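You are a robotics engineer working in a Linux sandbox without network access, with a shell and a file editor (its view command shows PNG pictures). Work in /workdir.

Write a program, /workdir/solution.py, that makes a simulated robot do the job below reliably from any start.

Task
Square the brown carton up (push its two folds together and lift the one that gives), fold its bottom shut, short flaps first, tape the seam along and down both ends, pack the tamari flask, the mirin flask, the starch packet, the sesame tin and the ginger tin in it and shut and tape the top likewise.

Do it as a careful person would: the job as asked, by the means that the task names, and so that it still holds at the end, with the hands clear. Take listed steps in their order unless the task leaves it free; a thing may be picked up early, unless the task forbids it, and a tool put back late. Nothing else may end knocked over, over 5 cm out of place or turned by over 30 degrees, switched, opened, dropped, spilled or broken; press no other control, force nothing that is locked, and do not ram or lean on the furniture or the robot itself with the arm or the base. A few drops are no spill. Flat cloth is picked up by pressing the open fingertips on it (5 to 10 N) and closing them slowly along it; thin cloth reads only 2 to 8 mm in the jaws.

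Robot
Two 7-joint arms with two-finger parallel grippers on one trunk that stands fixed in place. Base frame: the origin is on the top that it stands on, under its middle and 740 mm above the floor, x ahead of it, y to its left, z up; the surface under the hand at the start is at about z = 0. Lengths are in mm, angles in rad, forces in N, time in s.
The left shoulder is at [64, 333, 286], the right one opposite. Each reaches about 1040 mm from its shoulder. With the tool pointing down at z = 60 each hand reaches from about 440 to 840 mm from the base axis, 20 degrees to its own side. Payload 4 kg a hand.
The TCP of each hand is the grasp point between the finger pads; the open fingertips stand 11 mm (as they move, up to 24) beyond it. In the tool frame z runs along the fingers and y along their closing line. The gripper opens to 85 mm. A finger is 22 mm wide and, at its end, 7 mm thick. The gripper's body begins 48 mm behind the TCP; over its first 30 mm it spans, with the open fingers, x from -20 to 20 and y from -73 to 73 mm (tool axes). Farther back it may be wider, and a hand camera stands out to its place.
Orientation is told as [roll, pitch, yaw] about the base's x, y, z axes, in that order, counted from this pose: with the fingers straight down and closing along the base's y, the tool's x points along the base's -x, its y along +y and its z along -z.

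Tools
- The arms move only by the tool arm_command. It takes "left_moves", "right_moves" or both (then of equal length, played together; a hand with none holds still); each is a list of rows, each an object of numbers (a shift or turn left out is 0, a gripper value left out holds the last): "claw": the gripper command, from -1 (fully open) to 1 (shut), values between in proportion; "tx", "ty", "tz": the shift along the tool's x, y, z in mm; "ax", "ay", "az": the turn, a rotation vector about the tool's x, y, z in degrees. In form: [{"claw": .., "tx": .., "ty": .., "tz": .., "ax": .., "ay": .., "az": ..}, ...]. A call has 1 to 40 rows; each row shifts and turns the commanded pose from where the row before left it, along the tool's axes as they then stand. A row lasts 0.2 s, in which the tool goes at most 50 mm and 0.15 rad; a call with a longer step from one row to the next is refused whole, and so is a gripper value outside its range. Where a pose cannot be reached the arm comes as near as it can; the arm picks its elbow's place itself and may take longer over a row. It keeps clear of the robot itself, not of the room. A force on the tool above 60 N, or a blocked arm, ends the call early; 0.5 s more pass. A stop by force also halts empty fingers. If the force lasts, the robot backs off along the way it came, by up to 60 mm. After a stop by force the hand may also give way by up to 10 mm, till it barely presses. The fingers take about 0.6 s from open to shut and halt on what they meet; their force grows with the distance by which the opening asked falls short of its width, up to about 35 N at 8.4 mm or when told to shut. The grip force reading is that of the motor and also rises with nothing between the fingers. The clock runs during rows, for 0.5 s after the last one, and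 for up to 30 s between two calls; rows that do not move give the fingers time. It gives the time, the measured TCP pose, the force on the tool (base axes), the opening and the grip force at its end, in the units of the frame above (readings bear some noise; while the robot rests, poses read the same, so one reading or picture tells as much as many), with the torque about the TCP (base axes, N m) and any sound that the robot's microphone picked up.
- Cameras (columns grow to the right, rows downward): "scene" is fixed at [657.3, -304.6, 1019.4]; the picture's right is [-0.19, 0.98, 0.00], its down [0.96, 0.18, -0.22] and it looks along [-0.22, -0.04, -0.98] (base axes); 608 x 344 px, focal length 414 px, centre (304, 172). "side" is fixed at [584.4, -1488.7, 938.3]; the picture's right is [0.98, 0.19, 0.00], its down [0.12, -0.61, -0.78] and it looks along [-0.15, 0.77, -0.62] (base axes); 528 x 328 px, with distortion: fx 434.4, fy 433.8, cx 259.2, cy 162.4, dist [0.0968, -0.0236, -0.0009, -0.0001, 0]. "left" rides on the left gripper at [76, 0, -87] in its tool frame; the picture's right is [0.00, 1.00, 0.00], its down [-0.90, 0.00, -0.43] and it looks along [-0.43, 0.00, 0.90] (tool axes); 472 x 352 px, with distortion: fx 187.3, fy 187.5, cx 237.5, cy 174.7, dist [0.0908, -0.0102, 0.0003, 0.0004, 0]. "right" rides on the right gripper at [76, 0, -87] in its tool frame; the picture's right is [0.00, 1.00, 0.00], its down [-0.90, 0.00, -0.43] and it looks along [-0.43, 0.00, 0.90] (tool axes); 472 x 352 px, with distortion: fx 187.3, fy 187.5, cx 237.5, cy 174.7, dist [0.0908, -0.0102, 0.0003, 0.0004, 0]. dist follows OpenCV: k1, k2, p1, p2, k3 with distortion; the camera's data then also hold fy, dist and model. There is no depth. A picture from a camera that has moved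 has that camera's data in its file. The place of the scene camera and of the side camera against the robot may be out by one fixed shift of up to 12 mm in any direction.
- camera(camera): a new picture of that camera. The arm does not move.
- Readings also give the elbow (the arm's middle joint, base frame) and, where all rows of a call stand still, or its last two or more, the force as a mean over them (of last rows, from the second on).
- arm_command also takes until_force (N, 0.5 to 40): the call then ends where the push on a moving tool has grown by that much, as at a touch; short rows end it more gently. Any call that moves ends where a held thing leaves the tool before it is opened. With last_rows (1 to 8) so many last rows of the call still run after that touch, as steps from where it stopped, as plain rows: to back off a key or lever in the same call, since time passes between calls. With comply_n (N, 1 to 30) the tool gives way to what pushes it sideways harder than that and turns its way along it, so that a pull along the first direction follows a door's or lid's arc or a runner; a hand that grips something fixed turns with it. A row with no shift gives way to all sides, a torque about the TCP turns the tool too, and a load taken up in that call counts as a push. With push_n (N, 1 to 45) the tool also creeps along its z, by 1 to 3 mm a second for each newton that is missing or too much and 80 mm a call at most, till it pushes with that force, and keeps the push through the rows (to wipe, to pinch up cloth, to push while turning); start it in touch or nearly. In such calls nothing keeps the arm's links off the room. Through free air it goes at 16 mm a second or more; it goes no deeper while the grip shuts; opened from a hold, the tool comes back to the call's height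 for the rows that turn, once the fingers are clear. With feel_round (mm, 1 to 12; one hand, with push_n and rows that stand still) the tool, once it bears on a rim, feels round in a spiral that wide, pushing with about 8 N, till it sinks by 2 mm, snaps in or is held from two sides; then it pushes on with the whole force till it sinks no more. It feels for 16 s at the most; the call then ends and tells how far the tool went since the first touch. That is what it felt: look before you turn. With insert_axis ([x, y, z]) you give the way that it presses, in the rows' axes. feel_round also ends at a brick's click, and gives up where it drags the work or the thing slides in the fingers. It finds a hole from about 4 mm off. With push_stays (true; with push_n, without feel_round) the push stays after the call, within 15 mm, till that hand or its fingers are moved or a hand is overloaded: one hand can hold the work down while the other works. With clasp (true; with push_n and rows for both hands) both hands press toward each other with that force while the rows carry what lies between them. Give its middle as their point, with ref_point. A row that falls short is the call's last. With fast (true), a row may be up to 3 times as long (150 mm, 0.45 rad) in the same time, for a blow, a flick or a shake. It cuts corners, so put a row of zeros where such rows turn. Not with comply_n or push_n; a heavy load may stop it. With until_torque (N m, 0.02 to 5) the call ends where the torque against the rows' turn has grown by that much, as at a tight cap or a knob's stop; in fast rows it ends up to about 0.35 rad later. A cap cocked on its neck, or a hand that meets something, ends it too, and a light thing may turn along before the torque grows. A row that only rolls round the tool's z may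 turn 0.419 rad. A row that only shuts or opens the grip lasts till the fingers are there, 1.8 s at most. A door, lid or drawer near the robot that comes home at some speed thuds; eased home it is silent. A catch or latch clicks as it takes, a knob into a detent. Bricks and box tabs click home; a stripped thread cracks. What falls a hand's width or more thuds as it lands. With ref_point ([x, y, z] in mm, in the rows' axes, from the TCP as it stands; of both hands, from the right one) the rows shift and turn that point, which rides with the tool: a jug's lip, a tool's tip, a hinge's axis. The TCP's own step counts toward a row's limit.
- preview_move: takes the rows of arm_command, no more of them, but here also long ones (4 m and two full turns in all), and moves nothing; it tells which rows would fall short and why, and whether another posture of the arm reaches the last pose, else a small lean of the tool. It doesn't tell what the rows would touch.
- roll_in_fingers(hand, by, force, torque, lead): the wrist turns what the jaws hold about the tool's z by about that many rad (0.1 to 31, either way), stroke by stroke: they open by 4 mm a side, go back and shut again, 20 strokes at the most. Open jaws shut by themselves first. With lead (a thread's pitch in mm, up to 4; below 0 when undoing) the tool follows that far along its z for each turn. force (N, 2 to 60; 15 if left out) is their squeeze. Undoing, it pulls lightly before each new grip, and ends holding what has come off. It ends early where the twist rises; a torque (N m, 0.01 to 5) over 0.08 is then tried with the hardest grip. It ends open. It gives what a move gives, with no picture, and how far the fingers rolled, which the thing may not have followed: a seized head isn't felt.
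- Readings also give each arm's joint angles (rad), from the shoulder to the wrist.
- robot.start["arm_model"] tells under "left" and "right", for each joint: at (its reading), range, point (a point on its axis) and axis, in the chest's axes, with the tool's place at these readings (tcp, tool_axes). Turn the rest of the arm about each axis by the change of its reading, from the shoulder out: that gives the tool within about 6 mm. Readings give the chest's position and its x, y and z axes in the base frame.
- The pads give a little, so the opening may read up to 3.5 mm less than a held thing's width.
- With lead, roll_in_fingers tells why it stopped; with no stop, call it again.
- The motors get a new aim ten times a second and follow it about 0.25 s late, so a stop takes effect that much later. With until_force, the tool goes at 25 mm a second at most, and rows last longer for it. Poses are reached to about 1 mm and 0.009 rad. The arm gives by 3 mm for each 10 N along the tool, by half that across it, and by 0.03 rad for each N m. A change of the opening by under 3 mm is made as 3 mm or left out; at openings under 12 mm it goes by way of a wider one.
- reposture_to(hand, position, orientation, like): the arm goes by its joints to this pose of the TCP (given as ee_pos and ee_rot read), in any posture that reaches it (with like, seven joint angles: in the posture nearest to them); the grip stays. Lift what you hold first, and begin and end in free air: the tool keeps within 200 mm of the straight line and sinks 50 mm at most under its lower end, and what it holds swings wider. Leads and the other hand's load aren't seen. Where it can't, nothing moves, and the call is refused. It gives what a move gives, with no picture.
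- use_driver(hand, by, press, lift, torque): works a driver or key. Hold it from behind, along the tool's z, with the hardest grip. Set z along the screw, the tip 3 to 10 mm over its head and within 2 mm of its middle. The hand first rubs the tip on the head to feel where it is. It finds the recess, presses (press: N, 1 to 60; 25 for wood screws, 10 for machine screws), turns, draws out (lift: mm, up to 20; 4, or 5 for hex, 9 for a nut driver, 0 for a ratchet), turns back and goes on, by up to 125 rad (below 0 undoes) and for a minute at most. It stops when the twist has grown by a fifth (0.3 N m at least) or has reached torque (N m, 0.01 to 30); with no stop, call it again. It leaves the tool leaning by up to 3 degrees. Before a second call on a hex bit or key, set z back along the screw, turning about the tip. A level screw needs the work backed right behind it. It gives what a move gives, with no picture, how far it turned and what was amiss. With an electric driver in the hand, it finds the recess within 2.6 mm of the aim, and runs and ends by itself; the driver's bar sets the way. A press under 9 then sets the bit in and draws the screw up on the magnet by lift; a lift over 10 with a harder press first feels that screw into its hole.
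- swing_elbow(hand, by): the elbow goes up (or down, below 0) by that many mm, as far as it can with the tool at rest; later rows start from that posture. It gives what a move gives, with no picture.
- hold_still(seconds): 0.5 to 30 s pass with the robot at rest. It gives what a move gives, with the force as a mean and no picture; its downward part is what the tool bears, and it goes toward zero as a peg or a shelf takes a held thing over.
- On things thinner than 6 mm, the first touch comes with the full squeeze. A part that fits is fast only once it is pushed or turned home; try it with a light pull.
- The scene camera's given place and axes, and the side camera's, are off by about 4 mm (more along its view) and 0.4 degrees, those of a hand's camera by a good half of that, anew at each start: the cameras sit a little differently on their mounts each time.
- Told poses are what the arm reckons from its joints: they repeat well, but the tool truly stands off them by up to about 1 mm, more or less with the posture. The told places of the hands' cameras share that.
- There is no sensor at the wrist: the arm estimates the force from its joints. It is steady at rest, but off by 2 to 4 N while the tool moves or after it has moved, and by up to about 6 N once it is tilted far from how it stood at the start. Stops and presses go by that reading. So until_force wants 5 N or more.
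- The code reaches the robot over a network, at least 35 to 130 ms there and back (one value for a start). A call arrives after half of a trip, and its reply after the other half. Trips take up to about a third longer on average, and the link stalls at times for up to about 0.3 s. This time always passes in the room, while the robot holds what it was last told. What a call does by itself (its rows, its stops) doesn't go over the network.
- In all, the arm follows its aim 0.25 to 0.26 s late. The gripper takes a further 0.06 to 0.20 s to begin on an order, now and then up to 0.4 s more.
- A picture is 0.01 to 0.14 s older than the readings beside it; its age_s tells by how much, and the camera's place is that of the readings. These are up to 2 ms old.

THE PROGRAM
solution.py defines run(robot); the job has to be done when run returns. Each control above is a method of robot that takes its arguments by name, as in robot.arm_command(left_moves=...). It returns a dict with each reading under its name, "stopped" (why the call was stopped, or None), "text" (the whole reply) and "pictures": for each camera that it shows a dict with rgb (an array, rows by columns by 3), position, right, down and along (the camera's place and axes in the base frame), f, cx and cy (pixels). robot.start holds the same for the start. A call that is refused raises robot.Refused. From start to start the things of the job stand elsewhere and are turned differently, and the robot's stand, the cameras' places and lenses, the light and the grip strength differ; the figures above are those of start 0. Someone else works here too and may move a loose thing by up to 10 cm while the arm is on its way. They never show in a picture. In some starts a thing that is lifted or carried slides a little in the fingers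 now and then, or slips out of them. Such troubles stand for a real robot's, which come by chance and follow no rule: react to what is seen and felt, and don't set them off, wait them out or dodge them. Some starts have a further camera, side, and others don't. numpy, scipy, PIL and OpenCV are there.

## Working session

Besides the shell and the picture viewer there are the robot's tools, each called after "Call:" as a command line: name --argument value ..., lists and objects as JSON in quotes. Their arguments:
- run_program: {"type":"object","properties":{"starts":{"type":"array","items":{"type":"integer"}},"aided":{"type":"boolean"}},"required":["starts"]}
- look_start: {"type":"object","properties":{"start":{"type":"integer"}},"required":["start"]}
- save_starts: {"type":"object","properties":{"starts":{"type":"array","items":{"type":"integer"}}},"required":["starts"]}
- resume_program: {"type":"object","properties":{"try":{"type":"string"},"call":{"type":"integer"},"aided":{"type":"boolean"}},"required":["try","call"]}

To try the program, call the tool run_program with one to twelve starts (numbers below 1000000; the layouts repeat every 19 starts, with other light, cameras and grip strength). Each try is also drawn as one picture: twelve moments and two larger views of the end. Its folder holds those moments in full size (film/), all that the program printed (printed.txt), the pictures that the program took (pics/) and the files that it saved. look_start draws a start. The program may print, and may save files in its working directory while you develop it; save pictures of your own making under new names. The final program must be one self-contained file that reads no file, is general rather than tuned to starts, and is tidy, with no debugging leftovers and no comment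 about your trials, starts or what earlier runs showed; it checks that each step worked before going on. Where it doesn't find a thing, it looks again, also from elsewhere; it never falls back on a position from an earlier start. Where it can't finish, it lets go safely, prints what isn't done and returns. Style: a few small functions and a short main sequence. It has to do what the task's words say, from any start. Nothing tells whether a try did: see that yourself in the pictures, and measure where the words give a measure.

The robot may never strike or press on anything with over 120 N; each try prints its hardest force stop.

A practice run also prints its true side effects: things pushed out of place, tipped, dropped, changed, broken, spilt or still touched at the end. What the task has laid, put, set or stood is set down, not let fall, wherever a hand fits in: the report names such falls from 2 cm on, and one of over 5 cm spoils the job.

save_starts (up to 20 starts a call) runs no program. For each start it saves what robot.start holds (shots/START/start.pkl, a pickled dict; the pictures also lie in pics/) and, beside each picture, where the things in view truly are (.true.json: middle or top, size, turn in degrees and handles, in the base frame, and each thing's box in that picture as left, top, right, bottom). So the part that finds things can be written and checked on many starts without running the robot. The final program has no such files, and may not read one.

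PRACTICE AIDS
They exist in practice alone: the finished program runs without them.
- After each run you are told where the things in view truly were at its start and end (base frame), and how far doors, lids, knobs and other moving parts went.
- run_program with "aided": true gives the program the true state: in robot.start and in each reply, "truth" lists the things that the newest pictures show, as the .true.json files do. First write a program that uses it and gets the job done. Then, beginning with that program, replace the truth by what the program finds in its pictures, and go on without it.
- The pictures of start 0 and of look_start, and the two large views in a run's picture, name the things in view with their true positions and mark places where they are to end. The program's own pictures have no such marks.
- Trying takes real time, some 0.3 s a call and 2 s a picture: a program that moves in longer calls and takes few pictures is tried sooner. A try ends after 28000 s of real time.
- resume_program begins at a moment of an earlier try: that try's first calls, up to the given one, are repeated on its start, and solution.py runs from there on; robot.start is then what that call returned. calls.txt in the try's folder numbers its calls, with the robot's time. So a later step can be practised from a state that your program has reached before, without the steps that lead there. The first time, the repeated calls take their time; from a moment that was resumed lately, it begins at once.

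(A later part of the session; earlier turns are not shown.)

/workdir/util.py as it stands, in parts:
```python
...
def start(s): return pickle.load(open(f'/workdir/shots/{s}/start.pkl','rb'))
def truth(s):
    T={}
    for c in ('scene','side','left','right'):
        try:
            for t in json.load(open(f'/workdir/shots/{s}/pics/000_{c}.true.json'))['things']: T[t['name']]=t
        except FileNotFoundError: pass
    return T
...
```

View /workdir/v/c1.png

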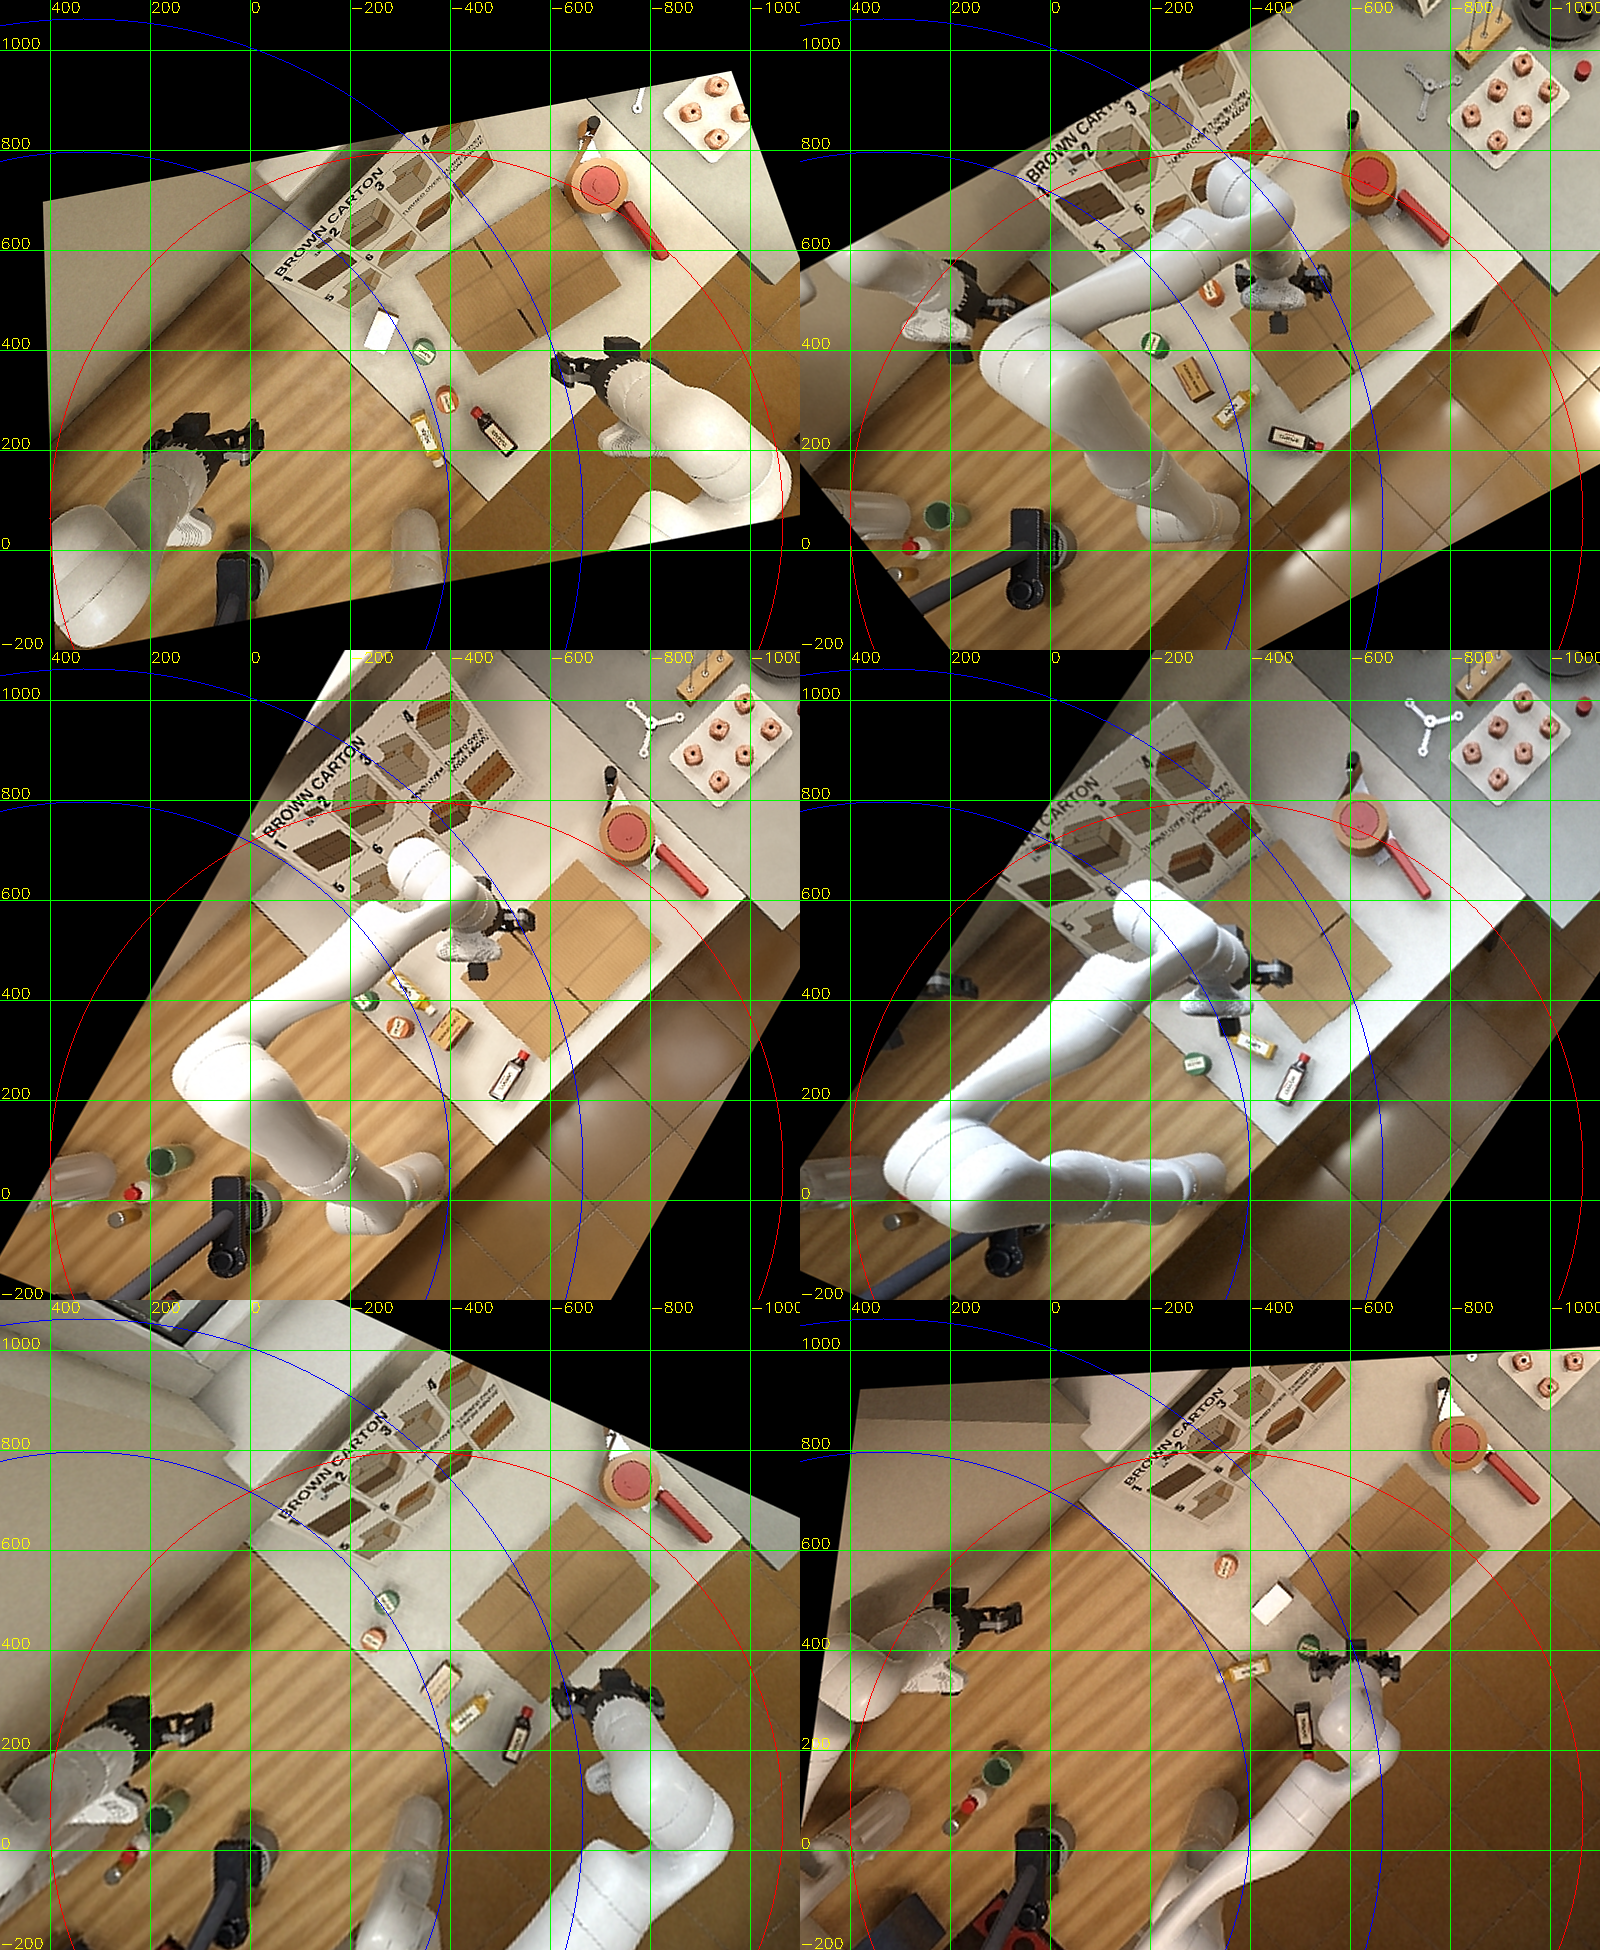

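```bash
cd /workdir; cat > solution.py <<'EOF'
import os, sys, time, json
import numpy as np
from scipy.spatial.transform import Rotation as Rot
R0=np.diag([-1.,1,-1])
def pose(r,h):
    return np.array(r[h+'_ee_pos'],float), Rot.from_euler('xyz',r[h+'_ee_rot']).as_matrix()@R0
def rows_to(p,R,p1,R1,step=45,ang=0.14):
    rv=Rot.from_matrix(R.T@R1).as_rotvec()
    n=int(max(1,np.ceil(np.linalg.norm(p1-p)/step),np.ceil(np.linalg.norm(rv)/ang)))
    out=[]
    for i in range(n):
        Ri=R@Rot.from_rotvec(rv*i/n).as_matrix()
        t=Ri.T@(p1-p)/n; a=np.degrees(rv/n)
        out.append(dict(tx=t[0],ty=t[1],tz=t[2],ax=a[0],ay=a[1],az=a[2]))
    return [{k:float(v) for k,v in r.items()} for r in out]
def frame(z,x):
    z=np.array(z,float); z/=np.linalg.norm(z); x=np.array(x,float); x-=z*(x@z); x/=np.linalg.norm(x)
    return np.column_stack([x,np.cross(z,x),z])
def run(robot):
    print(os.getcwd(), os.listdir('.'), os.path.exists('/workdir/util.py'), sys.argv)
    print([a for a in dir(robot) if not a.startswith('_')])
    r=robot.start
    print(r.keys())
    print(r.get('truth'))
    def go(p1,R1):
        nonlocal r
        p,R=pose(r,'right')
        rows=rows_to(p,R,np.array(p1,float),R1)
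        t=time.time()
        r=robot.arm_command(right_moves=rows)
        print(len(rows),time.time()-t,r['text'],list(r.get('pictures',{})), r.keys())
    def pic(c):
        t=time.time()
        q=robot.camera(camera=c); print(time.time()-t,q['text'],[x for x in q.get('truth',[]) if 'gun' in str(x)])
    g=np.array([701,-727,29.])
    go([640,-640,150],frame([0.3,-0.3,-1],[-1,1,0])); pic('right')
    go([670,-600,100],frame([0.8,-0.4,-1],[-1,0.5,0])); pic('right')
    go([690,-560,70],frame([1,-0.5,-0.7],[-1,0.5,0])); pic('right')
    go([620,-660,110],frame([0.6,-0.6,-0.7],[-1,1,0])); pic('right')
    go([560,-700,90],frame([0.6,-0.6,-0.7],[-1,1,0])); pic('right')
    p,R=pose(r,'right')
    print(robot.preview_move(right_moves=[dict(tz=900)]))
EOF
```

```text
(no output)
```

Call:
run_program --starts '[1]' --aided true

```text
start 1: the program ran to its end; ended at 8 s after 11 calls; force stops 0; side effects: none; picture: runs/003_start1/film.png
truly, at the start (base frame, mm): brown carton middle [427.0, -583.0, 2.0], turned -30.0 degrees; tamari flask middle [279.0, -423.0, 17.0], turned 156.0 degrees; brown carton inside top [406.0, -619.0, 74.0], turned -30.0 degrees; mirin flask middle [372.0, -335.0, 17.0], turned 154.0 degrees; starch packet middle [532.0, -375.0, 18.0], turned -147.0 degrees; sesame tin middle [458.0, -278.0, 19.0], turned -152.0 degrees; ginger tin middle [243.0, -510.0, 20.0], turned 68.0 degrees; brown carton left bottom flap middle [361.0, -636.0, 8.0], turned to 0.0 degrees (shut 90.0, open 0.0); brown carton left wall middle [402.0, -568.0, 8.0], turned to 2.0 degrees (shut 90.0, open 0.0); brown carton front bottom flap middle [385.0, -655.0, 2.0], turned to 0.0 degrees (shut 90.0, open 0.0); brown carton back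 bottom flap middle [505.0, -726.0, 11.0], turned to 0.0 degrees (shut 90.0, open 0.0); brown carton back wall middle [548.0, -654.0, 11.0], turned to 178.0 degrees (shut 90.0, open 0.0); brown carton left top flap middle [442.0, -499.0, 8.0], turned to 0.0 degrees (shut 90.0, open 0.0); brown carton front top flap middle [470.0, -511.0, 2.0], turned to 0.0 degrees (shut 90.0, open 0.0); brown carton back top flap middle [591.0, -582.0, 11.0], turned to 0.0 degrees (shut 90.0, open 0.0); red tape gun middle [701.0, -727.0, 29.0], turned 45.0 degrees
truly, at the end (base frame, mm): brown carton middle [427.0, -583.0, 2.0], turned -30.0 degrees; tamari flask middle [279.0, -423.0, 17.0], turned 156.0 degrees; brown carton inside top [406.0, -619.0, 74.0], turned -30.0 degrees; mirin flask middle [372.0, -335.0, 17.0], turned 154.0 degrees; starch packet middle [532.0, -375.0, 18.0], turned -147.0 degrees; sesame tin middle [458.0, -278.0, 19.0], turned -152.0 degrees; ginger tin middle [243.0, -510.0, 20.0], turned 68.0 degrees; brown carton back wall middle [548.0, -654.0, 11.0], turned to 178.0 degrees (shut 90.0, open 0.0); brown carton back bottom flap middle [505.0, -726.0, 11.0], turned to 0.0 degrees (shut 90.0, open 0.0); brown carton back top flap middle [591.0, -582.0, 11.0], turned to 0.0 degrees (shut 90.0, open 0.0); red tape gun middle [701.0, -727.0, 29.0], turned 45.0 degrees; brown carton front bottom flap middle [385.0, -655.0, 2.0], turned to 0.0 degrees (shut 90.0, open 0.0); brown carton left wall middle [402.0, -568.0, 8.0], turned to 2.0 degrees (shut 90.0, open 0.0); brown carton left bottom flap middle [361.0, -636.0, 8.0], turned to 0.0 degrees (shut 90.0, open 0.0); brown carton front top flap middle [470.0, -511.0, 2.0], turned to 0.0 degrees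 (shut 90.0, open 0.0); brown carton left top flap middle [442.0, -499.0, 8.0], turned to 0.0 degrees (shut 90.0, open 0.0)
truly, parts that move: brown carton left bottom flap turns from 90 (shut) to 0 (open) degrees: 0 at the start, 0 to 0 on the way, 0 at the end; brown carton left wall turns from 90 (shut) to 0 (open) degrees: 2 at the start, 2 to 2 on the way, 2 at the end; brown carton front bottom flap turns from 90 (shut) to 0 (open) degrees: 0 at the start, 0 to 0 on the way, 0 at the end; brown carton back bottom flap turns from 90 (shut) to 0 (open) degrees: 0 at the start, 0 to 0 on the way, 0 at the end; brown carton back wall turns from 90 (shut) to 0 (open) degrees: 178 at the start, 178 to 178 on the way, 178 at the end; brown carton left top flap turns from 90 (shut) to 0 (open) degrees: 0 at the start, 0 to 0 on the way, 0 at the end; brown carton front top flap turns from 90 (shut) to 0 (open) degrees: 0 at the start, 0 to 0 on the way, 0 at the end; brown carton back top flap turns from 90 (shut) to 0 (open) degrees: 0 at the start, 0 to 0 on the way, 0 at the end
188.0, 128.0], 'yaw': -30.0}, {'name': 'mirin flask', 'centre': [372.0, -335.0, 17.0], 'size': [108.0, 33.0, 33.0], 'yaw': 154.0, 'tilt': 0, 'foot_top_z': [0.0, 33.0]}, {'name': 'starch packet', 'centre': [532.0, -375.0, 18.0], 'size': [75.0, 45.0, 36.0], 'yaw': -147.0, 'tilt': 0, 'foot_top_z': [0.0, 36.0]}, {'name': 'sesame tin', 'centre': [458.0, -278.0, 19.0], 'size': [45.0, 45.0, 38.0], 'yaw': -152.0, 'tilt': 0, 'foot_top_z': [0.0, 38.0]}, {'name': 'ginger tin', 'centre': [243.0, -510.0, 20.0], 'size': [43.0, 43.0, 40.0], 'yaw': 68.0, 'tilt': 0, 'foot_top_z': [0.0, 40.0]}, {'name': 'brown carton back wall', 'centre': [548.0, -654.0, 11.0], 'moves': 'turns', 'axis': [-0.51, -0.86, 0.0],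 'pivot': [634.0, -705.0, 9.0], 'now': 178.0, 'shut_open': [90.0, 0.0]}, {'name': 'brown carton back bottom flap', 'centre': [505.0, -726.0, 11.0], 'handles': [[520.0, -766.0, 11.0]], 'moves': 'turns', 'axis': [0.86, -0.51, 0.0], 'pivot': [524.0, -695.0, 11.0], 'now': 0.0, 'shut_open': [90.0, 0.0]}, {'name': 'brown carton back top flap', 'centre': [591.0, -582.0, 11.0], 'handles': [[604.0, -558.0, 11.0]], 'moves': 'turns', 'axis': [-0.86, 0.51, 0.0], 'pivot': [572.0, -612.0, 11.0], 'now': 0.0, 'shut_open': [90.0, 0.0]}, {'name': 'red tape gun', 'centre': [701.0, -727.0, 29.0], 'size': [307.0, 125.0, 58.0], 'yaw': 45.0, 'tilt': 0, 'foot_top_z': [0.0, 58.0], 'handles': [[647.0, -805.0, 29.0]]}, {'name': 'brown carton front bottom flap', 'centre': [385.0, -655.0, 2.0], 'handles': [[343.0, -662.0, 2.0]], 'moves': 'turns', 'axis': [-0.86, 0.51, 0.0], 'pivot': [403.0, -624.0, 2.0], 'now': 0.0, 'shut_open': [90.0, 0.0]}, {'name': 'brown carton left wall', 'centre': [402.0, -568.0, 8.0], 'moves': 'turns', 'axis': [-0.51, -0.86, 0.0], 'pivot': [462.0, -603.0, 9.0], 'now': 2.0, 'shut_open': [90.0, 0.0]}, {'name': 'brown carton left bottom flap', 'centre': [361.0, -636.0, 8.0], 'handles': [[366.0, -671.0, 9.0]], 'moves': 'turns', 'axis': [0.86, -0.51, 0.03], 'pivot': [379.0, -606.0, 8.0], 'now': 0.0, 'shut_open': [90.0, 0.0]}, {'name': 'brown carton front top flap', 'centre': [470.0, -511.0, 2.0], 'handles': [[484.0, -487.0, 2.0]], 'moves': 'turns', 'axis': [0.86, -0.51, 0.0], 'pivot': [452.0, -541.0, 2.0], 'now': 0.0, 'shut_open': [90.0, 0.0]}, {'name': 'brown carton left top flap', 'centre': [442.0, -499.0, 8.0], 'handles': [[456.0, -475.0, 8.0]], 'moves': 'turns', 'axis': [-0.86, 0.51, -0.03], 'pivot': [424.0, -529.0, 8.0], 'now': 0.0, 'shut_open': [90.0, 0.0]}], 'pictures': {}}
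```

```bash
cd /workdir/runs/003_start1; ls -R . | head -60; cat calls.txt | cut -c1-300; cut -c1-700 printed.txt
```

```text
.:
calls.txt
film
film.png
pics
printed.txt
solution.py

./film:
00_0s.png
01_0s.png
02_0s.png
03_5s.png
04_5s.png
05_5s.png
06_5s.png
07_5s.png
08_5s.png
09_8s.png
10_8s.png
11_8s.png

./pics:
000_left.json
000_left.png
000_right.json
000_right.png
000_scene.json
000_scene.png
000_side.json
000_side.png
002_right.json
002_right.png
004_right.json
004_right.png
007_right.json
007_right.png
009_right.json
009_right.png
011_right.json
011_right.png
1 2.0 s arm_command
2 2.0 s camera
3 4.0 s arm_command
4 4.0 s camera
5 5.3 s arm_command
6 5.4 s camera
7 6.6 s arm_command
8 6.6 s camera
9 7.6 s arm_command
10 7.7 s camera
11 7.7 s preview_move
['Refused', 'start']
dict_keys(['stopped', 'text', 't', 'left_ee_pos', 'left_ee_rot', 'left_force', 'left_wrist_torque', 'left_gripper_width', 'left_grip_force', 'left_joint angles', 'left_elbow', 'right_ee_pos', 'right_ee_rot', 'right_force', 'right_wrist_torque', 'right_gripper_width', 'right_grip_force', 'right_joint angles', 'right_elbow', 'chest position', 'chest axes', 'truth', 'pictures', 'arm_model'])
[{'name': 'brown carton', 'centre': [427.0, -583.0, 2.0], 'size': [200.0, 96.0, 4.0], 'yaw': -30.0, 'tilt': 0, 'foot_top_z': [0.0, 4.0]}, {'name': 'tamari flask', 'centre': [279.0, -423.0, 17.0], 'size': [108.0, 33.0, 33.0], 'yaw': 156.0, 'tilt': 0, 'foot_top_z': [0.0, 33.0]}, {'name': 'brown carton inside', 'top': [406.0, -619.0, 74.0], 'size': [188.0, 128.0], 'yaw': -30.0}, {'name': 'mirin flask', 'centre': [372.0, -335.0, 17.0], 'size': [108.0, 33.0, 33.0], 'yaw': 154.0, 'tilt': 0, 'foot_top_z': [0.0, 33.0]}, {'name': 'starch packet', 'centre': [532.0, -375.0, 18.0], 'size': [75.0, 45.0, 36.0], 'yaw':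 -147.0, 'tilt': 0, 'foot_top_z': [0.0, 36.0]}, {'name': 'sesame tin', 'centre': [458.0, 
7 1.4765455722808838 t: 2.0
left_ee_pos: [372.4, -53.8, 337.9]
left_ee_rot: [0.0, 0.0, 0.0]
left_force: [0.1, 0.1, -0.1]
left_wrist_torque: [0.01, -0.01, 0.01]
left_gripper_width: 85.1
left_grip_force: 0.1
left_joint angles: [0.906, 0.443, 0.037, 1.187, -0.016, 1.511, 2.269]
left_elbow: [176.0, 190.9, 665.9]
right_ee_pos: [639.8, -641.3, 151.1]
right_ee_rot: [-0.005, -0.4, -0.786]
right_force: [-2.1, 0.4, -0.2]
right_wrist_torque: [-0.16, -0.04, 0.09]
right_gripper_width: 85.1
right_grip_force: 0.0
right_joint angles: [-0.01, 0.817, 0.773, 1.428, -0.639, 0.742, -3.025]
right_elbow: [368.9, -339.9, 571.0]
right joints allow a turn about the tool's z of: [0.349, -6.283]
chest position: [0.0, 0.1, 285.9]
chest axes: [[1.0, 0.0, 0.0], [0.0, 1.0, 0.0], [0.0, 0.0, 1.0]] [] dict_keys(['stopped', 'text', 't', 'left_ee_pos', 'left_ee_rot', 'left_force', 'left_wrist_torque', 'left_gripper_width', 'left_grip_force', 'left_joint angles', 'left_elbow', 'right_ee_pos', 'right_ee_rot', 'right_force', 'right_wrist_torque', 'right_gripper_width', 'right_grip_force', 'right_joint angles', 'right_elbow', "right joints allow a turn about the tool's z of", 'chest position', 'chest axes', 'truth', 'pictures'])
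1.7712035179138184 taken [{'name': 'red tape gun', 'centre': [701.0, -727.0, 29.0], 'size': [307.0, 125.0, 58.0], 'yaw': 45.0, 'tilt': 0, 'foot_top_z': [0.0, 58.0], 'handles': [[647.0, -805.0, 29.0]]}]
4 1.3192508220672607 t: 4.0
left_ee_pos: [372.3, -53.8, 338.0]
left_ee_rot: [0.0, 0.0, 0.0]
left_force: [0.1, -0.1, -0.3]
left_wrist_torque: [0.04, -0.01, 0.01]
left_gripper_width: 85.1
left_grip_force: 0.1
left_joint angles: [0.906, 0.443, 0.037, 1.187, -0.016, 1.511, 2.269]
left_elbow: [176.0, 190.9, 665.9]
right_ee_pos: [670.2, -598.2, 100.0]
right_ee_rot: [0.005, -0.733, -0.464]
right_force: [-1.3, 0.7, -0.5]
right_wrist_torque: [-0.14, -0.02, 0.18]
right_gripper_width: 85.1
right_grip_force: 0.0
right_joint angles: [-0.532, 0.768, -0.206, 1.805, -0.763, -0.223, -2.354]
right_elbow: [307.9, -482.9, 589.1]
right joints allow a turn about the tool's z of: [2.793, -6.283]
chest position: [0.0, 0.1, 285.9]
chest axes: [[1.0, 0.0, 0.0], [0.0, 1.0, 0.0], [0.0, 0.0, 1.0]] [] dict_keys(['stopped', 'text', 't', 'left_ee_pos', 'left_ee_rot', 'left_force', 'left_wrist_torque', 'left_gripper_width', 'left_grip_force', 'left_joint angles', 'left_elbow', 'right_ee_pos', 'right_ee_rot', 'right_force', 'right_wrist_torque', 'right_gripper_width', 'right_grip_force', 'right_joint angles', 'right_elbow', "right joints allow a turn about the tool's z of", 'chest position', 'chest axes', 'truth', 'pictures'])
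1.005969524383545 taken [{'name': 'red tape gun', 'centre': [701.0, -727.0, 29.0], 'size': [307.0, 125.0, 58.0], 'yaw': 45.0, 'tilt': 0, 'foot_top_z': [0.0, 58.0], 'handles': [[647.0, -805.0, 29.0]]}]
2 0.9100160598754883 t: 5.3
left_ee_pos: [372.3, -53.7, 338.0]
left_ee_rot: [0.0, 0.0, 0.0]
left_force: [0.0, -0.1, -0.3]
left_wrist_torque: [0.03, -0.02, 0.02]
left_gripper_width: 85.1
left_grip_force: 0.1
left_joint angles: [0.906, 0.443, 0.037, 1.187, -0.016, 1.511, 2.269]
left_elbow: [175.1, 191.0, 666.1]
right_ee_pos: [690.0, -560.5, 70.0]
right_ee_rot: [0.002, -1.012, -0.466]
right_force: [-3.5, 0.9, -0.3]
right_wrist_torque: [-0.12, -0.07, 0.3]
right_gripper_width: 85.1
right_grip_force: 0.0
right_joint angles: [-0.585, 0.993, -0.44, 1.963, -0.389, -0.881, -2.635]
right_elbow: [350.1, -529.0, 518.1]
right joints allow a turn about the tool's z of: [2.094, -6.283]
chest position: [0.0, 0.1, 285.9]
chest axes: [[1.0, 0.0, 0.0], [0.0, 1.0, 0.0], [0.0, 0.0, 1.0]] [] dict_keys(['stopped', 'text', 't', 'left_ee_pos', 'left_ee_rot', 'left_force', 'left_wrist_torque', 'left_gripper_width', 'left_grip_force', 'left_joint angles', 'left_elbow', 'right_ee_pos', 'right_ee_rot', 'right_force', 'right_wrist_torque', 'right_gripper_width', 'right_grip_force', 'right_joint angles', 'right_elbow', "right joints allow a turn about the tool's z of", 'chest position', 'chest axes', 'truth', 'pictures'])
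1.2090075016021729 taken [{'name': 'red tape gun', 'centre': [701.0, -727.0, 29.0], 'size': [307.0, 125.0, 58.0], 'yaw': 45.0, 'tilt': 0, 'foot_top_z': [0.0, 58.0], 'handles': [[647.0, -805.0, 29.0]]}]
3 0.9409432411193848 t: 6.6
left_ee_pos: [372.4, -53.9, 337.8]
left_ee_rot: [0.0, 0.0, 0.0]
left_force: [0.0, 0.0, -0.1]
left_wrist_torque: [0.02, -0.01, 0.01]
left_gripper_width: 85.1
left_grip_force: 0.1
left_joint angles: [0.906, 0.443, 0.037, 1.185, -0.016, 1.513, 2.269]
left_elbow: [176.0, 191.0, 666.1]
right_ee_pos: [619.6, -660.0, 109.8]
right_ee_rot: [0.006, -0.885, -0.791]
right_force: [-1.4, 1.9, -0.9]
right_wrist_torque: [-0.23, 0.19, 0.07]
right_gripper_width: 85.1
right_grip_force: 0.1
right_joint angles: [-0.621, 0.796, -0.332, 1.939, -0.812, -0.649, -2.513]
right_elbow: [299.8, -509.0, 582.0]
right joints allow a turn about the tool's z of: [2.443, -6.283]
chest position: [0.0, 0.1, 285.9]
chest axes: [[1.0, 0.0, 0.0], [0.0, 1.0, 0.0], [0.0, 0.0, 1.0]] [] dict_keys(['stopped', 'text', 't', 'left_ee_pos', 'left_ee_rot', 'left_force', 'left_wrist_torque', 'left_gripper_width', 'left_grip_force', 'left_joint angles', 'left_elbow', 'right_ee_pos', 'right_ee_rot', 'right_force', 'right_wrist_torque', 'right_gripper_width', 'right_grip_force', 'right_joint angles', 'right_elbow', "right joints allow a turn about the tool's z of", 'chest position', 'chest axes', 'truth', 'pictures'])
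1.0058691501617432 taken [{'name': 'red tape gun', 'centre': [701.0, -727.0, 29.0], 'size': [307.0, 125.0, 58.0], 'yaw': 45.0, 'tilt': 0, 'foot_top_z': [0.0, 58.0], 'handles': [[647.0, -805.0, 29.0]]}]
2 0.8107790946960449 t: 7.6
left_ee_pos: [372.3, -53.8, 338.1]
left_ee_rot: [-0.002, 0.0, 0.0]
left_force: [0.1, -0.2, -0.2]
left_wrist_torque: [0.06, 0.01, -0.01]
left_gripper_width: 85.1
left_grip_force: 0.1
left_joint angles: [0.906, 0.443, 0.035, 1.187, -0.016, 1.511, 2.269]
left_elbow: [176.0, 191.0, 666.1]
right_ee_pos: [560.3, -699.6, 89.9]
right_ee_rot: [-0.002, -0.876, -0.785]
right_force: [-1.1, 2.2, 0.5]
right_wrist_torque: [-0.07, 0.18, 0.1]
right_gripper_width: 85.1
right_grip_force: 0.0
right_joint angles: [-0.81, 0.819, -0.374, 2.053, -0.569, -0.696, -2.621]
right_elbow: [266.9, -555.1, 575.1]
right joints allow a turn about the tool's z of: [2.269, -6.283]
chest position: [0.0, 0.1, 285.9]
chest axes: [[1.0, 0.0, 0.0], [0.0, 1.0, 0.0], [0.0, 0.0, 1.0]] [] dict_keys(['stopped', 'text', 't', 'left_ee_pos', 'left_ee_rot', 'left_force', 'left_wrist_torque', 'left_gripper_width', 'left_grip_force', 'left_joint angles', 'left_elbow', 'right_ee_pos', 'right_ee_rot', 'right_force', 'right_wrist_torque', 'right_gripper_width', 'right_grip_force', 'right_joint angles', 'right_elbow', "right joints allow a turn about the tool's z of", 'chest position', 'chest axes', 'truth', 'pictures'])
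0.7676372528076172 taken [{'name': 'red tape gun', 'centre': [701.0, -727.0, 29.0], 'size': [307.0, 125.0, 58.0], 'yaw': 45.0, 'tilt': 0, 'foot_top_z': [0.0, 58.0], 'handles': [[647.0, -805.0, 29.0]]}]
{'stopped': None, 'text': 'right hand would fall short: row 1 (row 1: joint 7 at its end (1 is at the shoulder); short by 508.0 mm and 0.0 rad; no clear posture reaches the last pose from here)', 'right hand would fall short': 'row 1 (row 1: joint 7 at its end (1 is at the shoulder); short by 508.0 mm and 0.0 rad; no clear posture reaches the last pose from here)', 'truth': [{'name': 'brown carton', 'centre': [427.0, -583.0, 2.0], 'size': [200.0, 96.0, 4.0], 'yaw': -30.0, 'tilt': 0, 'foot_top_z': [0.0, 4.0]}, {'name': 'tamari flask', 'centre': [279.0, -423.0, 17.0], 'size': [108.0, 33.0, 33.0], 'yaw': 156.0, 'tilt': 0, 'foot_top_z': [0.0, 33.0]}, {'name': 'brown carton inside', 'top': [406.0
```

```bash
cd /workdir; cat > mont.py <<'EOF'
import sys, cv2, numpy as np
# usage: mont.py out scale cols files...
out,k,cols=sys.argv[1],float(sys.argv[2]),int(sys.argv[3])
ims=[]
for f in sys.argv[4:]:
    box=None
    if ':' in f: f,b=f.split(':'); box=list(map(int,b.split(',')))
    im=cv2.imread(f)
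    if box: im=im[box[1]:box[3],box[0]:box[2]]
    im=cv2.resize(im,None,fx=k,fy=k,interpolation=cv2.INTER_CUBIC if k>=1 else cv2.INTER_AREA)
    cv2.putText(im,f.split('/')[-1][:-4],(3,14),0,.5,(0,255,0),1); ims.append(im)
H=max(i.shape[0] for i in ims); W=max(i.shape[1] for i in ims)
ims=[cv2.copyMakeBorder(i,0,H-i.shape[0],0,W-i.shape[1],0) for i in ims]
while len(ims)%cols: ims.append(np.zeros_like(ims[0]))
cv2.imwrite(out,np.vstack([np.hstack(ims[i:i+cols]) for i in range(0,len(ims),cols)]))
EOF
P=runs/003_start1/pics; python3 mont.py v/c1.png 2 2 $P/002_right.png $P/004_right.png $P/009_right.png $P/011_right.png
```

```text
(no output)
```

View /workdir/v/c1.png

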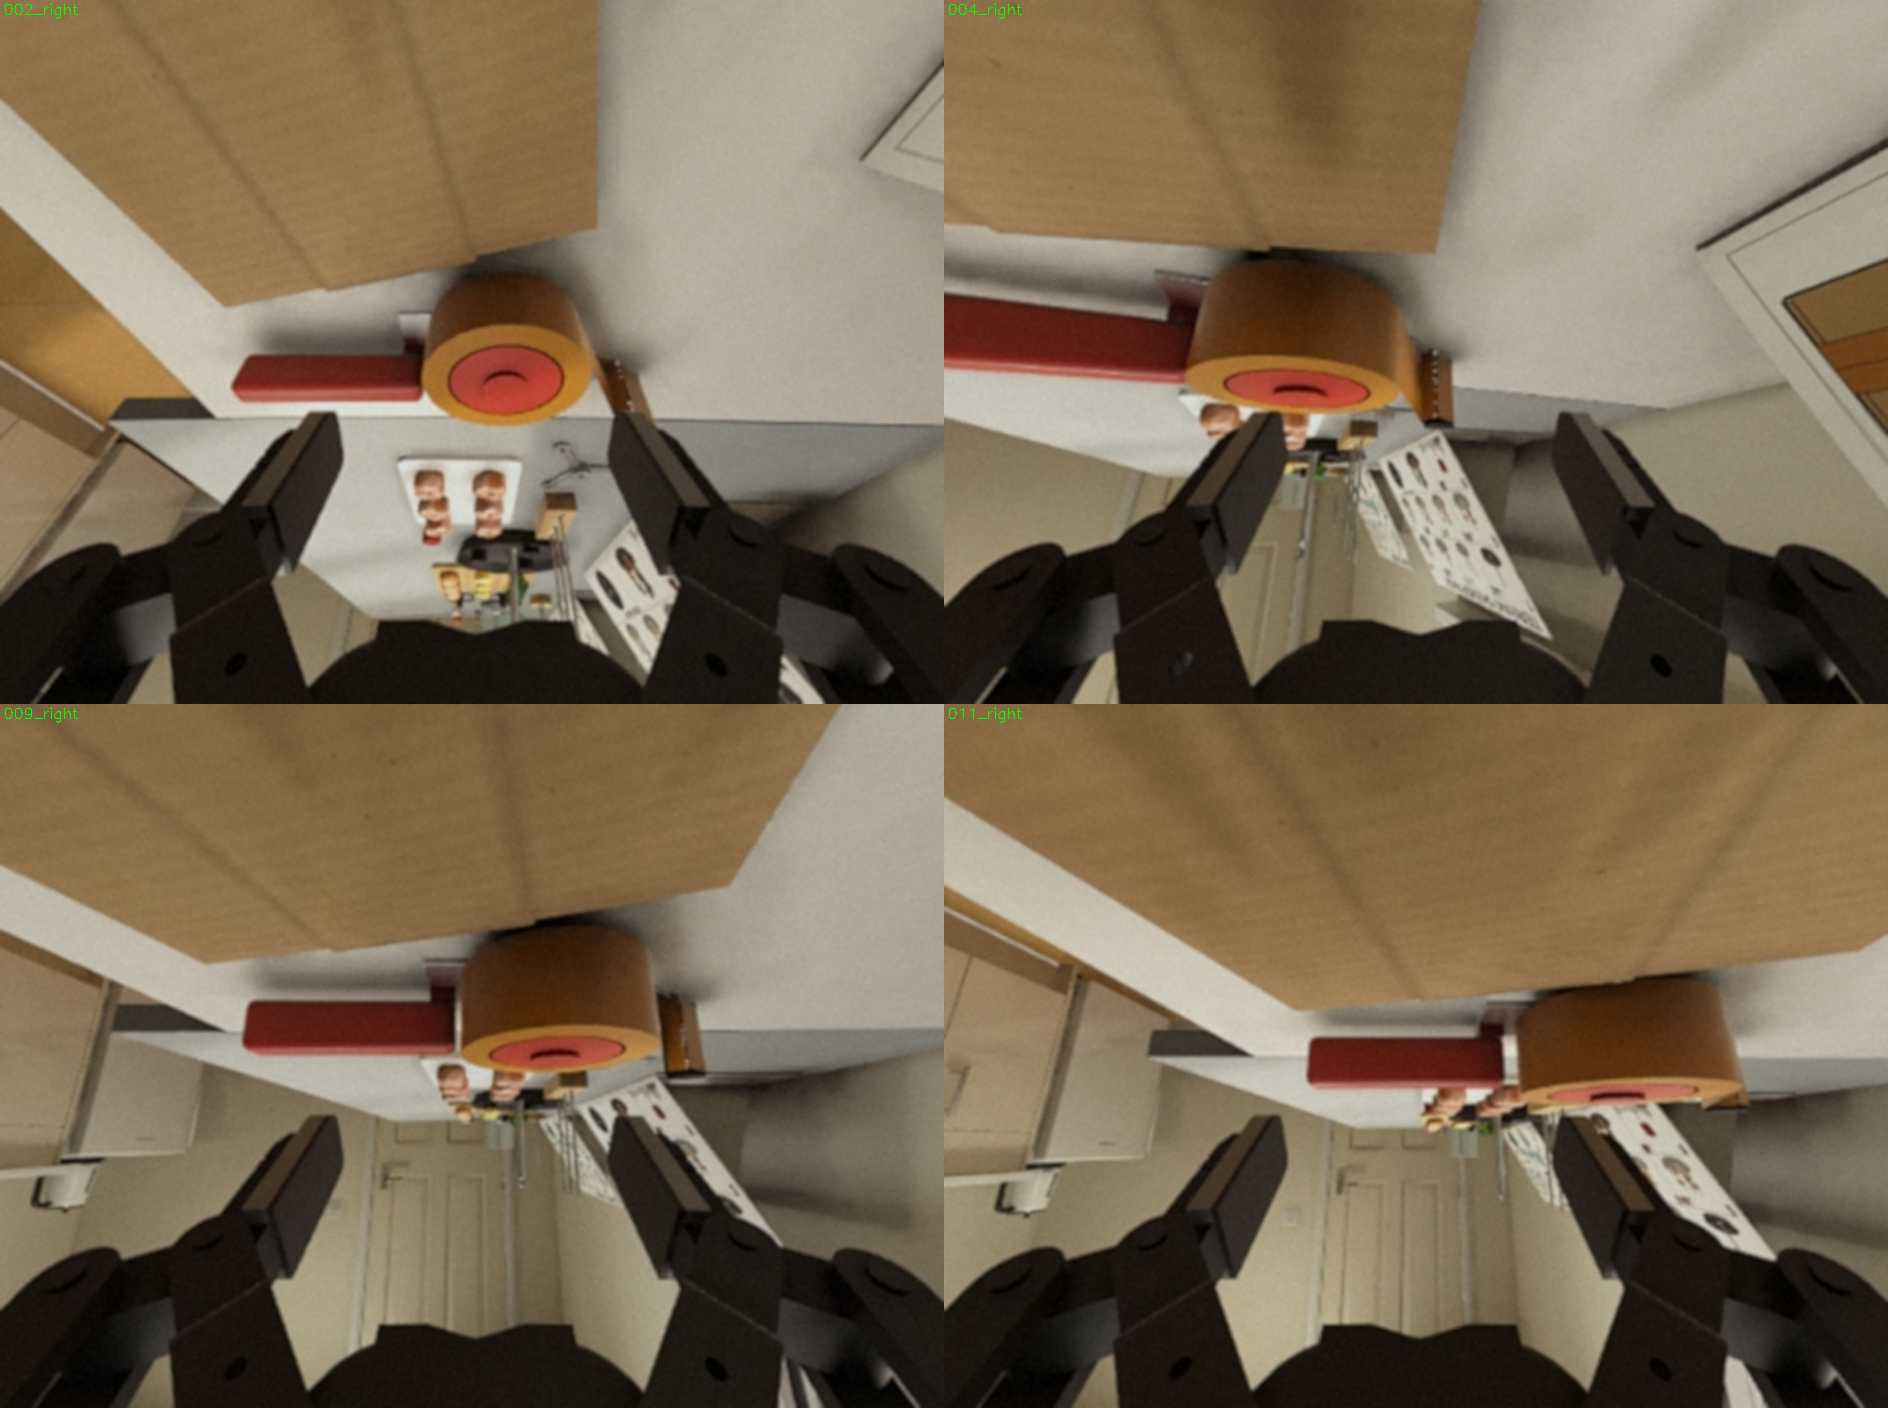

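```bash
cd /workdir; cat > lib.py <<'EOF'
"""development helpers"""
import numpy as np, cv2, time, pickle, os
from scipy.spatial.transform import Rotation as Rot
np.set_printoptions(precision=1,suppress=True,linewidth=200)
R0=np.diag([-1.,1,-1]); X,Y,Z=np.eye(3)
HANDS=('left','right')
def unit(v): v=np.asarray(v,float); return v/np.linalg.norm(v)
def pose(p,R=np.eye(3)):
    T=np.eye(4); T[:3,:3]=R; T[:3,3]=p; return T
def shift(*p): return pose(np.ravel(p))
def turn(axis,deg,about=(0,0,0)):
    R=Rot.from_rotvec(unit(axis)*np.radians(deg)).as_matrix(); a=np.asarray(about,float)
    return pose(a-R@a,R)
def aim(p,z,x=None,y=None):
    z=unit(z)
    if x is None: x=np.cross(y,z)
    x=unit(np.asarray(x,float)-z*np.dot(x,z))
    return pose(p,np.column_stack([x,np.cross(z,x),z]))
inv=np.linalg.inv
def at(T,p): return np.asarray(p,float)@T[:3,:3].T+T[:3,3]
def blend(A,B,s):
    rv=Rot.from_matrix(A[:3,:3].T@B[:3,:3]).as_rotvec()
    return pose(A[:3,3]+s*(B[:3,3]-A[:3,3]),A[:3,:3]@Rot.from_rotvec(rv*s).as_matrix())
def gap(A,B): return np.linalg.norm(A[:3,3]-B[:3,3]), Rot.from_matrix(A[:3,:3].T@B[:3,:3]).magnitude()
def claw_for(w): return float(np.clip(1-2*w/85,-1,1))
TABLE=turn(Z,-45)

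class Arm:
    def __init__(s,m,chest=(0,0,286)):
        s.q0=np.array(m['at']); s.rng=np.array(m['range']); s.pt=np.array(m['point'])+chest; s.ax=np.array([unit(a) for a in m['axis']])
        s.T0=aim(np.array(m['tcp'])+chest,m['tool_axes'][2],m['tool_axes'][0])
        s.K=[np.array([[0,-a[2],a[1]],[a[2],0,-a[0]],[-a[1],a[0],0]]) for a in s.ax]
    def fk(s,q):
        R=np.eye(3); t=np.zeros(3); P=[];A=[]
        for i in range(7):
            P.append(R@s.pt[i]+t); A.append(R@s.ax[i]); d=q[i]-s.q0[i]; K=s.K[i]
            Ri=np.eye(3)+np.sin(d)*K+(1-np.cos(d))*K@K
            t=t+R@(s.pt[i]-Ri@s.pt[i]); R=R@Ri
        return pose(t,R)@s.T0,np.array(P),np.array(A)
    def ik(s,T,q,n=60,rest=None):
        q=np.array(q,float)
        for _ in range(n):
            F,P,A=s.fk(q)
            e=np.r_[(T[:3,3]-F[:3,3])/300,Rot.from_matrix(T[:3,:3]@F[:3,:3].T).as_rotvec()]
            if np.abs(e).max()<1e-3: return q,True
            J=np.vstack([np.cross(A,F[:3,3]-P).T/300,A.T])
            free=np.ones(7)
            for k in range(2):
                Jw=J*free
                d=Jw.T@np.linalg.solve(Jw@Jw.T+1e-3*np.eye(6),e)
                d*=min(1,.4/np.abs(d).max())
                hit=((q+d<s.rng[:,0]+.03)&(d<0))|((q+d>s.rng[:,1]-.03)&(d>0))
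                if not hit.any(): break
                free=free*~hit
            q=np.clip(q+d,s.rng[:,0]+.03,s.rng[:,1]-.03)
        return q,False

class Bot:
    def __init__(s,robot):
        s.robot=robot; s.r=robot.start; s.truth={}; s.note(robot.start)
        s.cmd={h:s.tool(h) for h in HANDS}
        m=robot.start.get('arm_model') or pickle.load(open('/workdir/shots/0/start.pkl','rb'))['arm_model']
        s.arm={h:Arm(m[h]) for h in HANDS}
    def note(s,r):
        for t in r.get('truth',[]): s.truth[t['name']]=t
        s.fresh={t['name'] for t in r.get('truth',[])}
    def tool(s,h): return pose(s.r[h+'_ee_pos'],Rot.from_euler('xyz',s.r[h+'_ee_rot']).as_matrix()@R0)
    def q(s,h): return np.array(s.r[h+'_joint angles'])
    def force(s,h): return np.array(s.r[h+'_force'])
    def width(s,h): return s.r[h+'_gripper_width']
    def show(s,tag,hands=HANDS,F=np.eye(4)):
        o=f"[{s.r['t']:.0f}] {tag}:"
        for h in hands:
            d,a=gap(s.tool(h),s.cmd[h])
            o+=f" {h[0].upper()} p{at(inv(F),s.tool(h)[:3,3])} e{d:.1f}/{np.degrees(a):.1f} F{s.force(h)@F[:3,:3]} w{s.width(h):.1f}"
        extra=[l for l in s.r['text'].split('\n') if not l.startswith(('t:','left_','right_','chest','left joints','right joints'))]
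        print(o,s.r['stopped'] or '',extra or '')
    def move(s,left=None,right=None,step=45,ang=.14,claw=None,wait=0,**kw):
        """left/right: pose or list of poses, played together"""
        paths={h:(p if isinstance(p,list) else [p]) for h,p in zip(HANDS,(left,right)) if p is not None}
        n=max(len(p) for p in paths.values())
        for p in paths.values(): p+= [p[-1]]*(n-len(p))
        seq={h:[s.cmd[h]] for h in paths}
        for i in range(n):
            k=1
            for h in paths:
                d,a=gap(seq[h][-1],paths[h][i]); k=max(k,int(np.ceil(d/step)),int(np.ceil(a/ang)))
            for h in paths:
                A=seq[h][-1]; seq[h]+=[blend(A,paths[h][i],(j+1)/k) for j in range(k)]
        for h in seq: seq[h]+=[seq[h][-1]]*wait
        N=len(seq[h])-1
        for a in range(0,N,40):
            b=min(N,a+40); args={}
            for h in seq:
                rows=[]
                for A,B in zip(seq[h][a:b],seq[h][a+1:b+1]):
                    D=inv(A)@B; v=np.r_[D[:3,3],np.degrees(Rot.from_matrix(D[:3,:3]).as_rotvec())]
                    rows.append(dict(zip(('tx','ty','tz','ax','ay','az'),map(float,v))))
                if claw and h in claw: rows[0]['claw']=claw_for(claw[h])
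                args[h+'_moves']=rows
            s.r=s.robot.arm_command(**args,**kw); s.note(s.r)
            for h in seq: s.cmd[h]=seq[h][b]
            if s.r['stopped'] or any(k in kw for k in ('push_n','comply_n')):
                for h in seq: s.cmd[h]=s.tool(h)
            if s.r['stopped']: return False
        return True
    def go(s,h,T,w=None,**kw): return s.move(**{h:T},claw=None if w is None else {h:w},**kw)
    def grip(s,h,w): return s.go(h,s.cmd[h],w)
    def repose(s,h,T,like=None):
        kw={} if like is None else {'like':[float(a) for a in like]}
        s.r=s.robot.reposture_to(hand=h,position=[float(a) for a in T[:3,3]],orientation=[float(a) for a in Rot.from_matrix(T[:3,:3]@R0).as_euler('xyz')],**kw)
        s.cmd[h]=T if not s.r['stopped'] else s.tool(h)
    def pic(s,c,name=None):
        r=s.robot.camera(camera=c); s.note(r); p=r['pictures'][c]
        if name: cv2.imwrite(name+'.png',p['rgb'][:,:,::-1]); pickle.dump(p,open(name+'.pkl','wb'))
        return p
    def carton(s,F=np.eye(4)):
        c=s.truth.get('brown carton',{}); 
        print('   carton',at(inv(F),c.get('centre',[0,0,0])),c.get('size'),'yaw',c.get('yaw'),'tilt',c.get('tilt'),'' if 'brown carton' in s.fresh else 'STALE',
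              ' '.join(''.join(w[0] for w in n.split()[2:])+'=%.0f'%t['now'] for n,t in sorted(s.truth.items()) if 'now' in t and 'carton' in n and n in s.fresh))
EOF
cat > solution.py <<'EOF'
import sys; sys.path.insert(0,'/workdir')
from lib import *
def run(robot):
    b=Bot(robot)
    g=b.truth['red tape gun']; H=np.array(g['handles'][0])
    d=turn(Z,55)[:3,0]; n=np.cross(Z,d)
    G=aim(H,-Z-0.25*n,x=d)
    b.go('right',G@shift(0,0,-120),55); b.show('above'); print(b.q('right').round(2).tolist())
    b.pic('right','a')
    b.go('right',G,step=25); b.show('at')
    b.grip('right',0); b.show('shut'); b.pic('right','b')
    b.go('right',shift(0,0,150)@G,step=25); b.show('up'); print(b.r['text'])
    b.pic('right','c'); b.pic('scene','d'); b.pic('side','e'); print(b.truth['red tape gun'])
EOF
```

```text
(no output)
```

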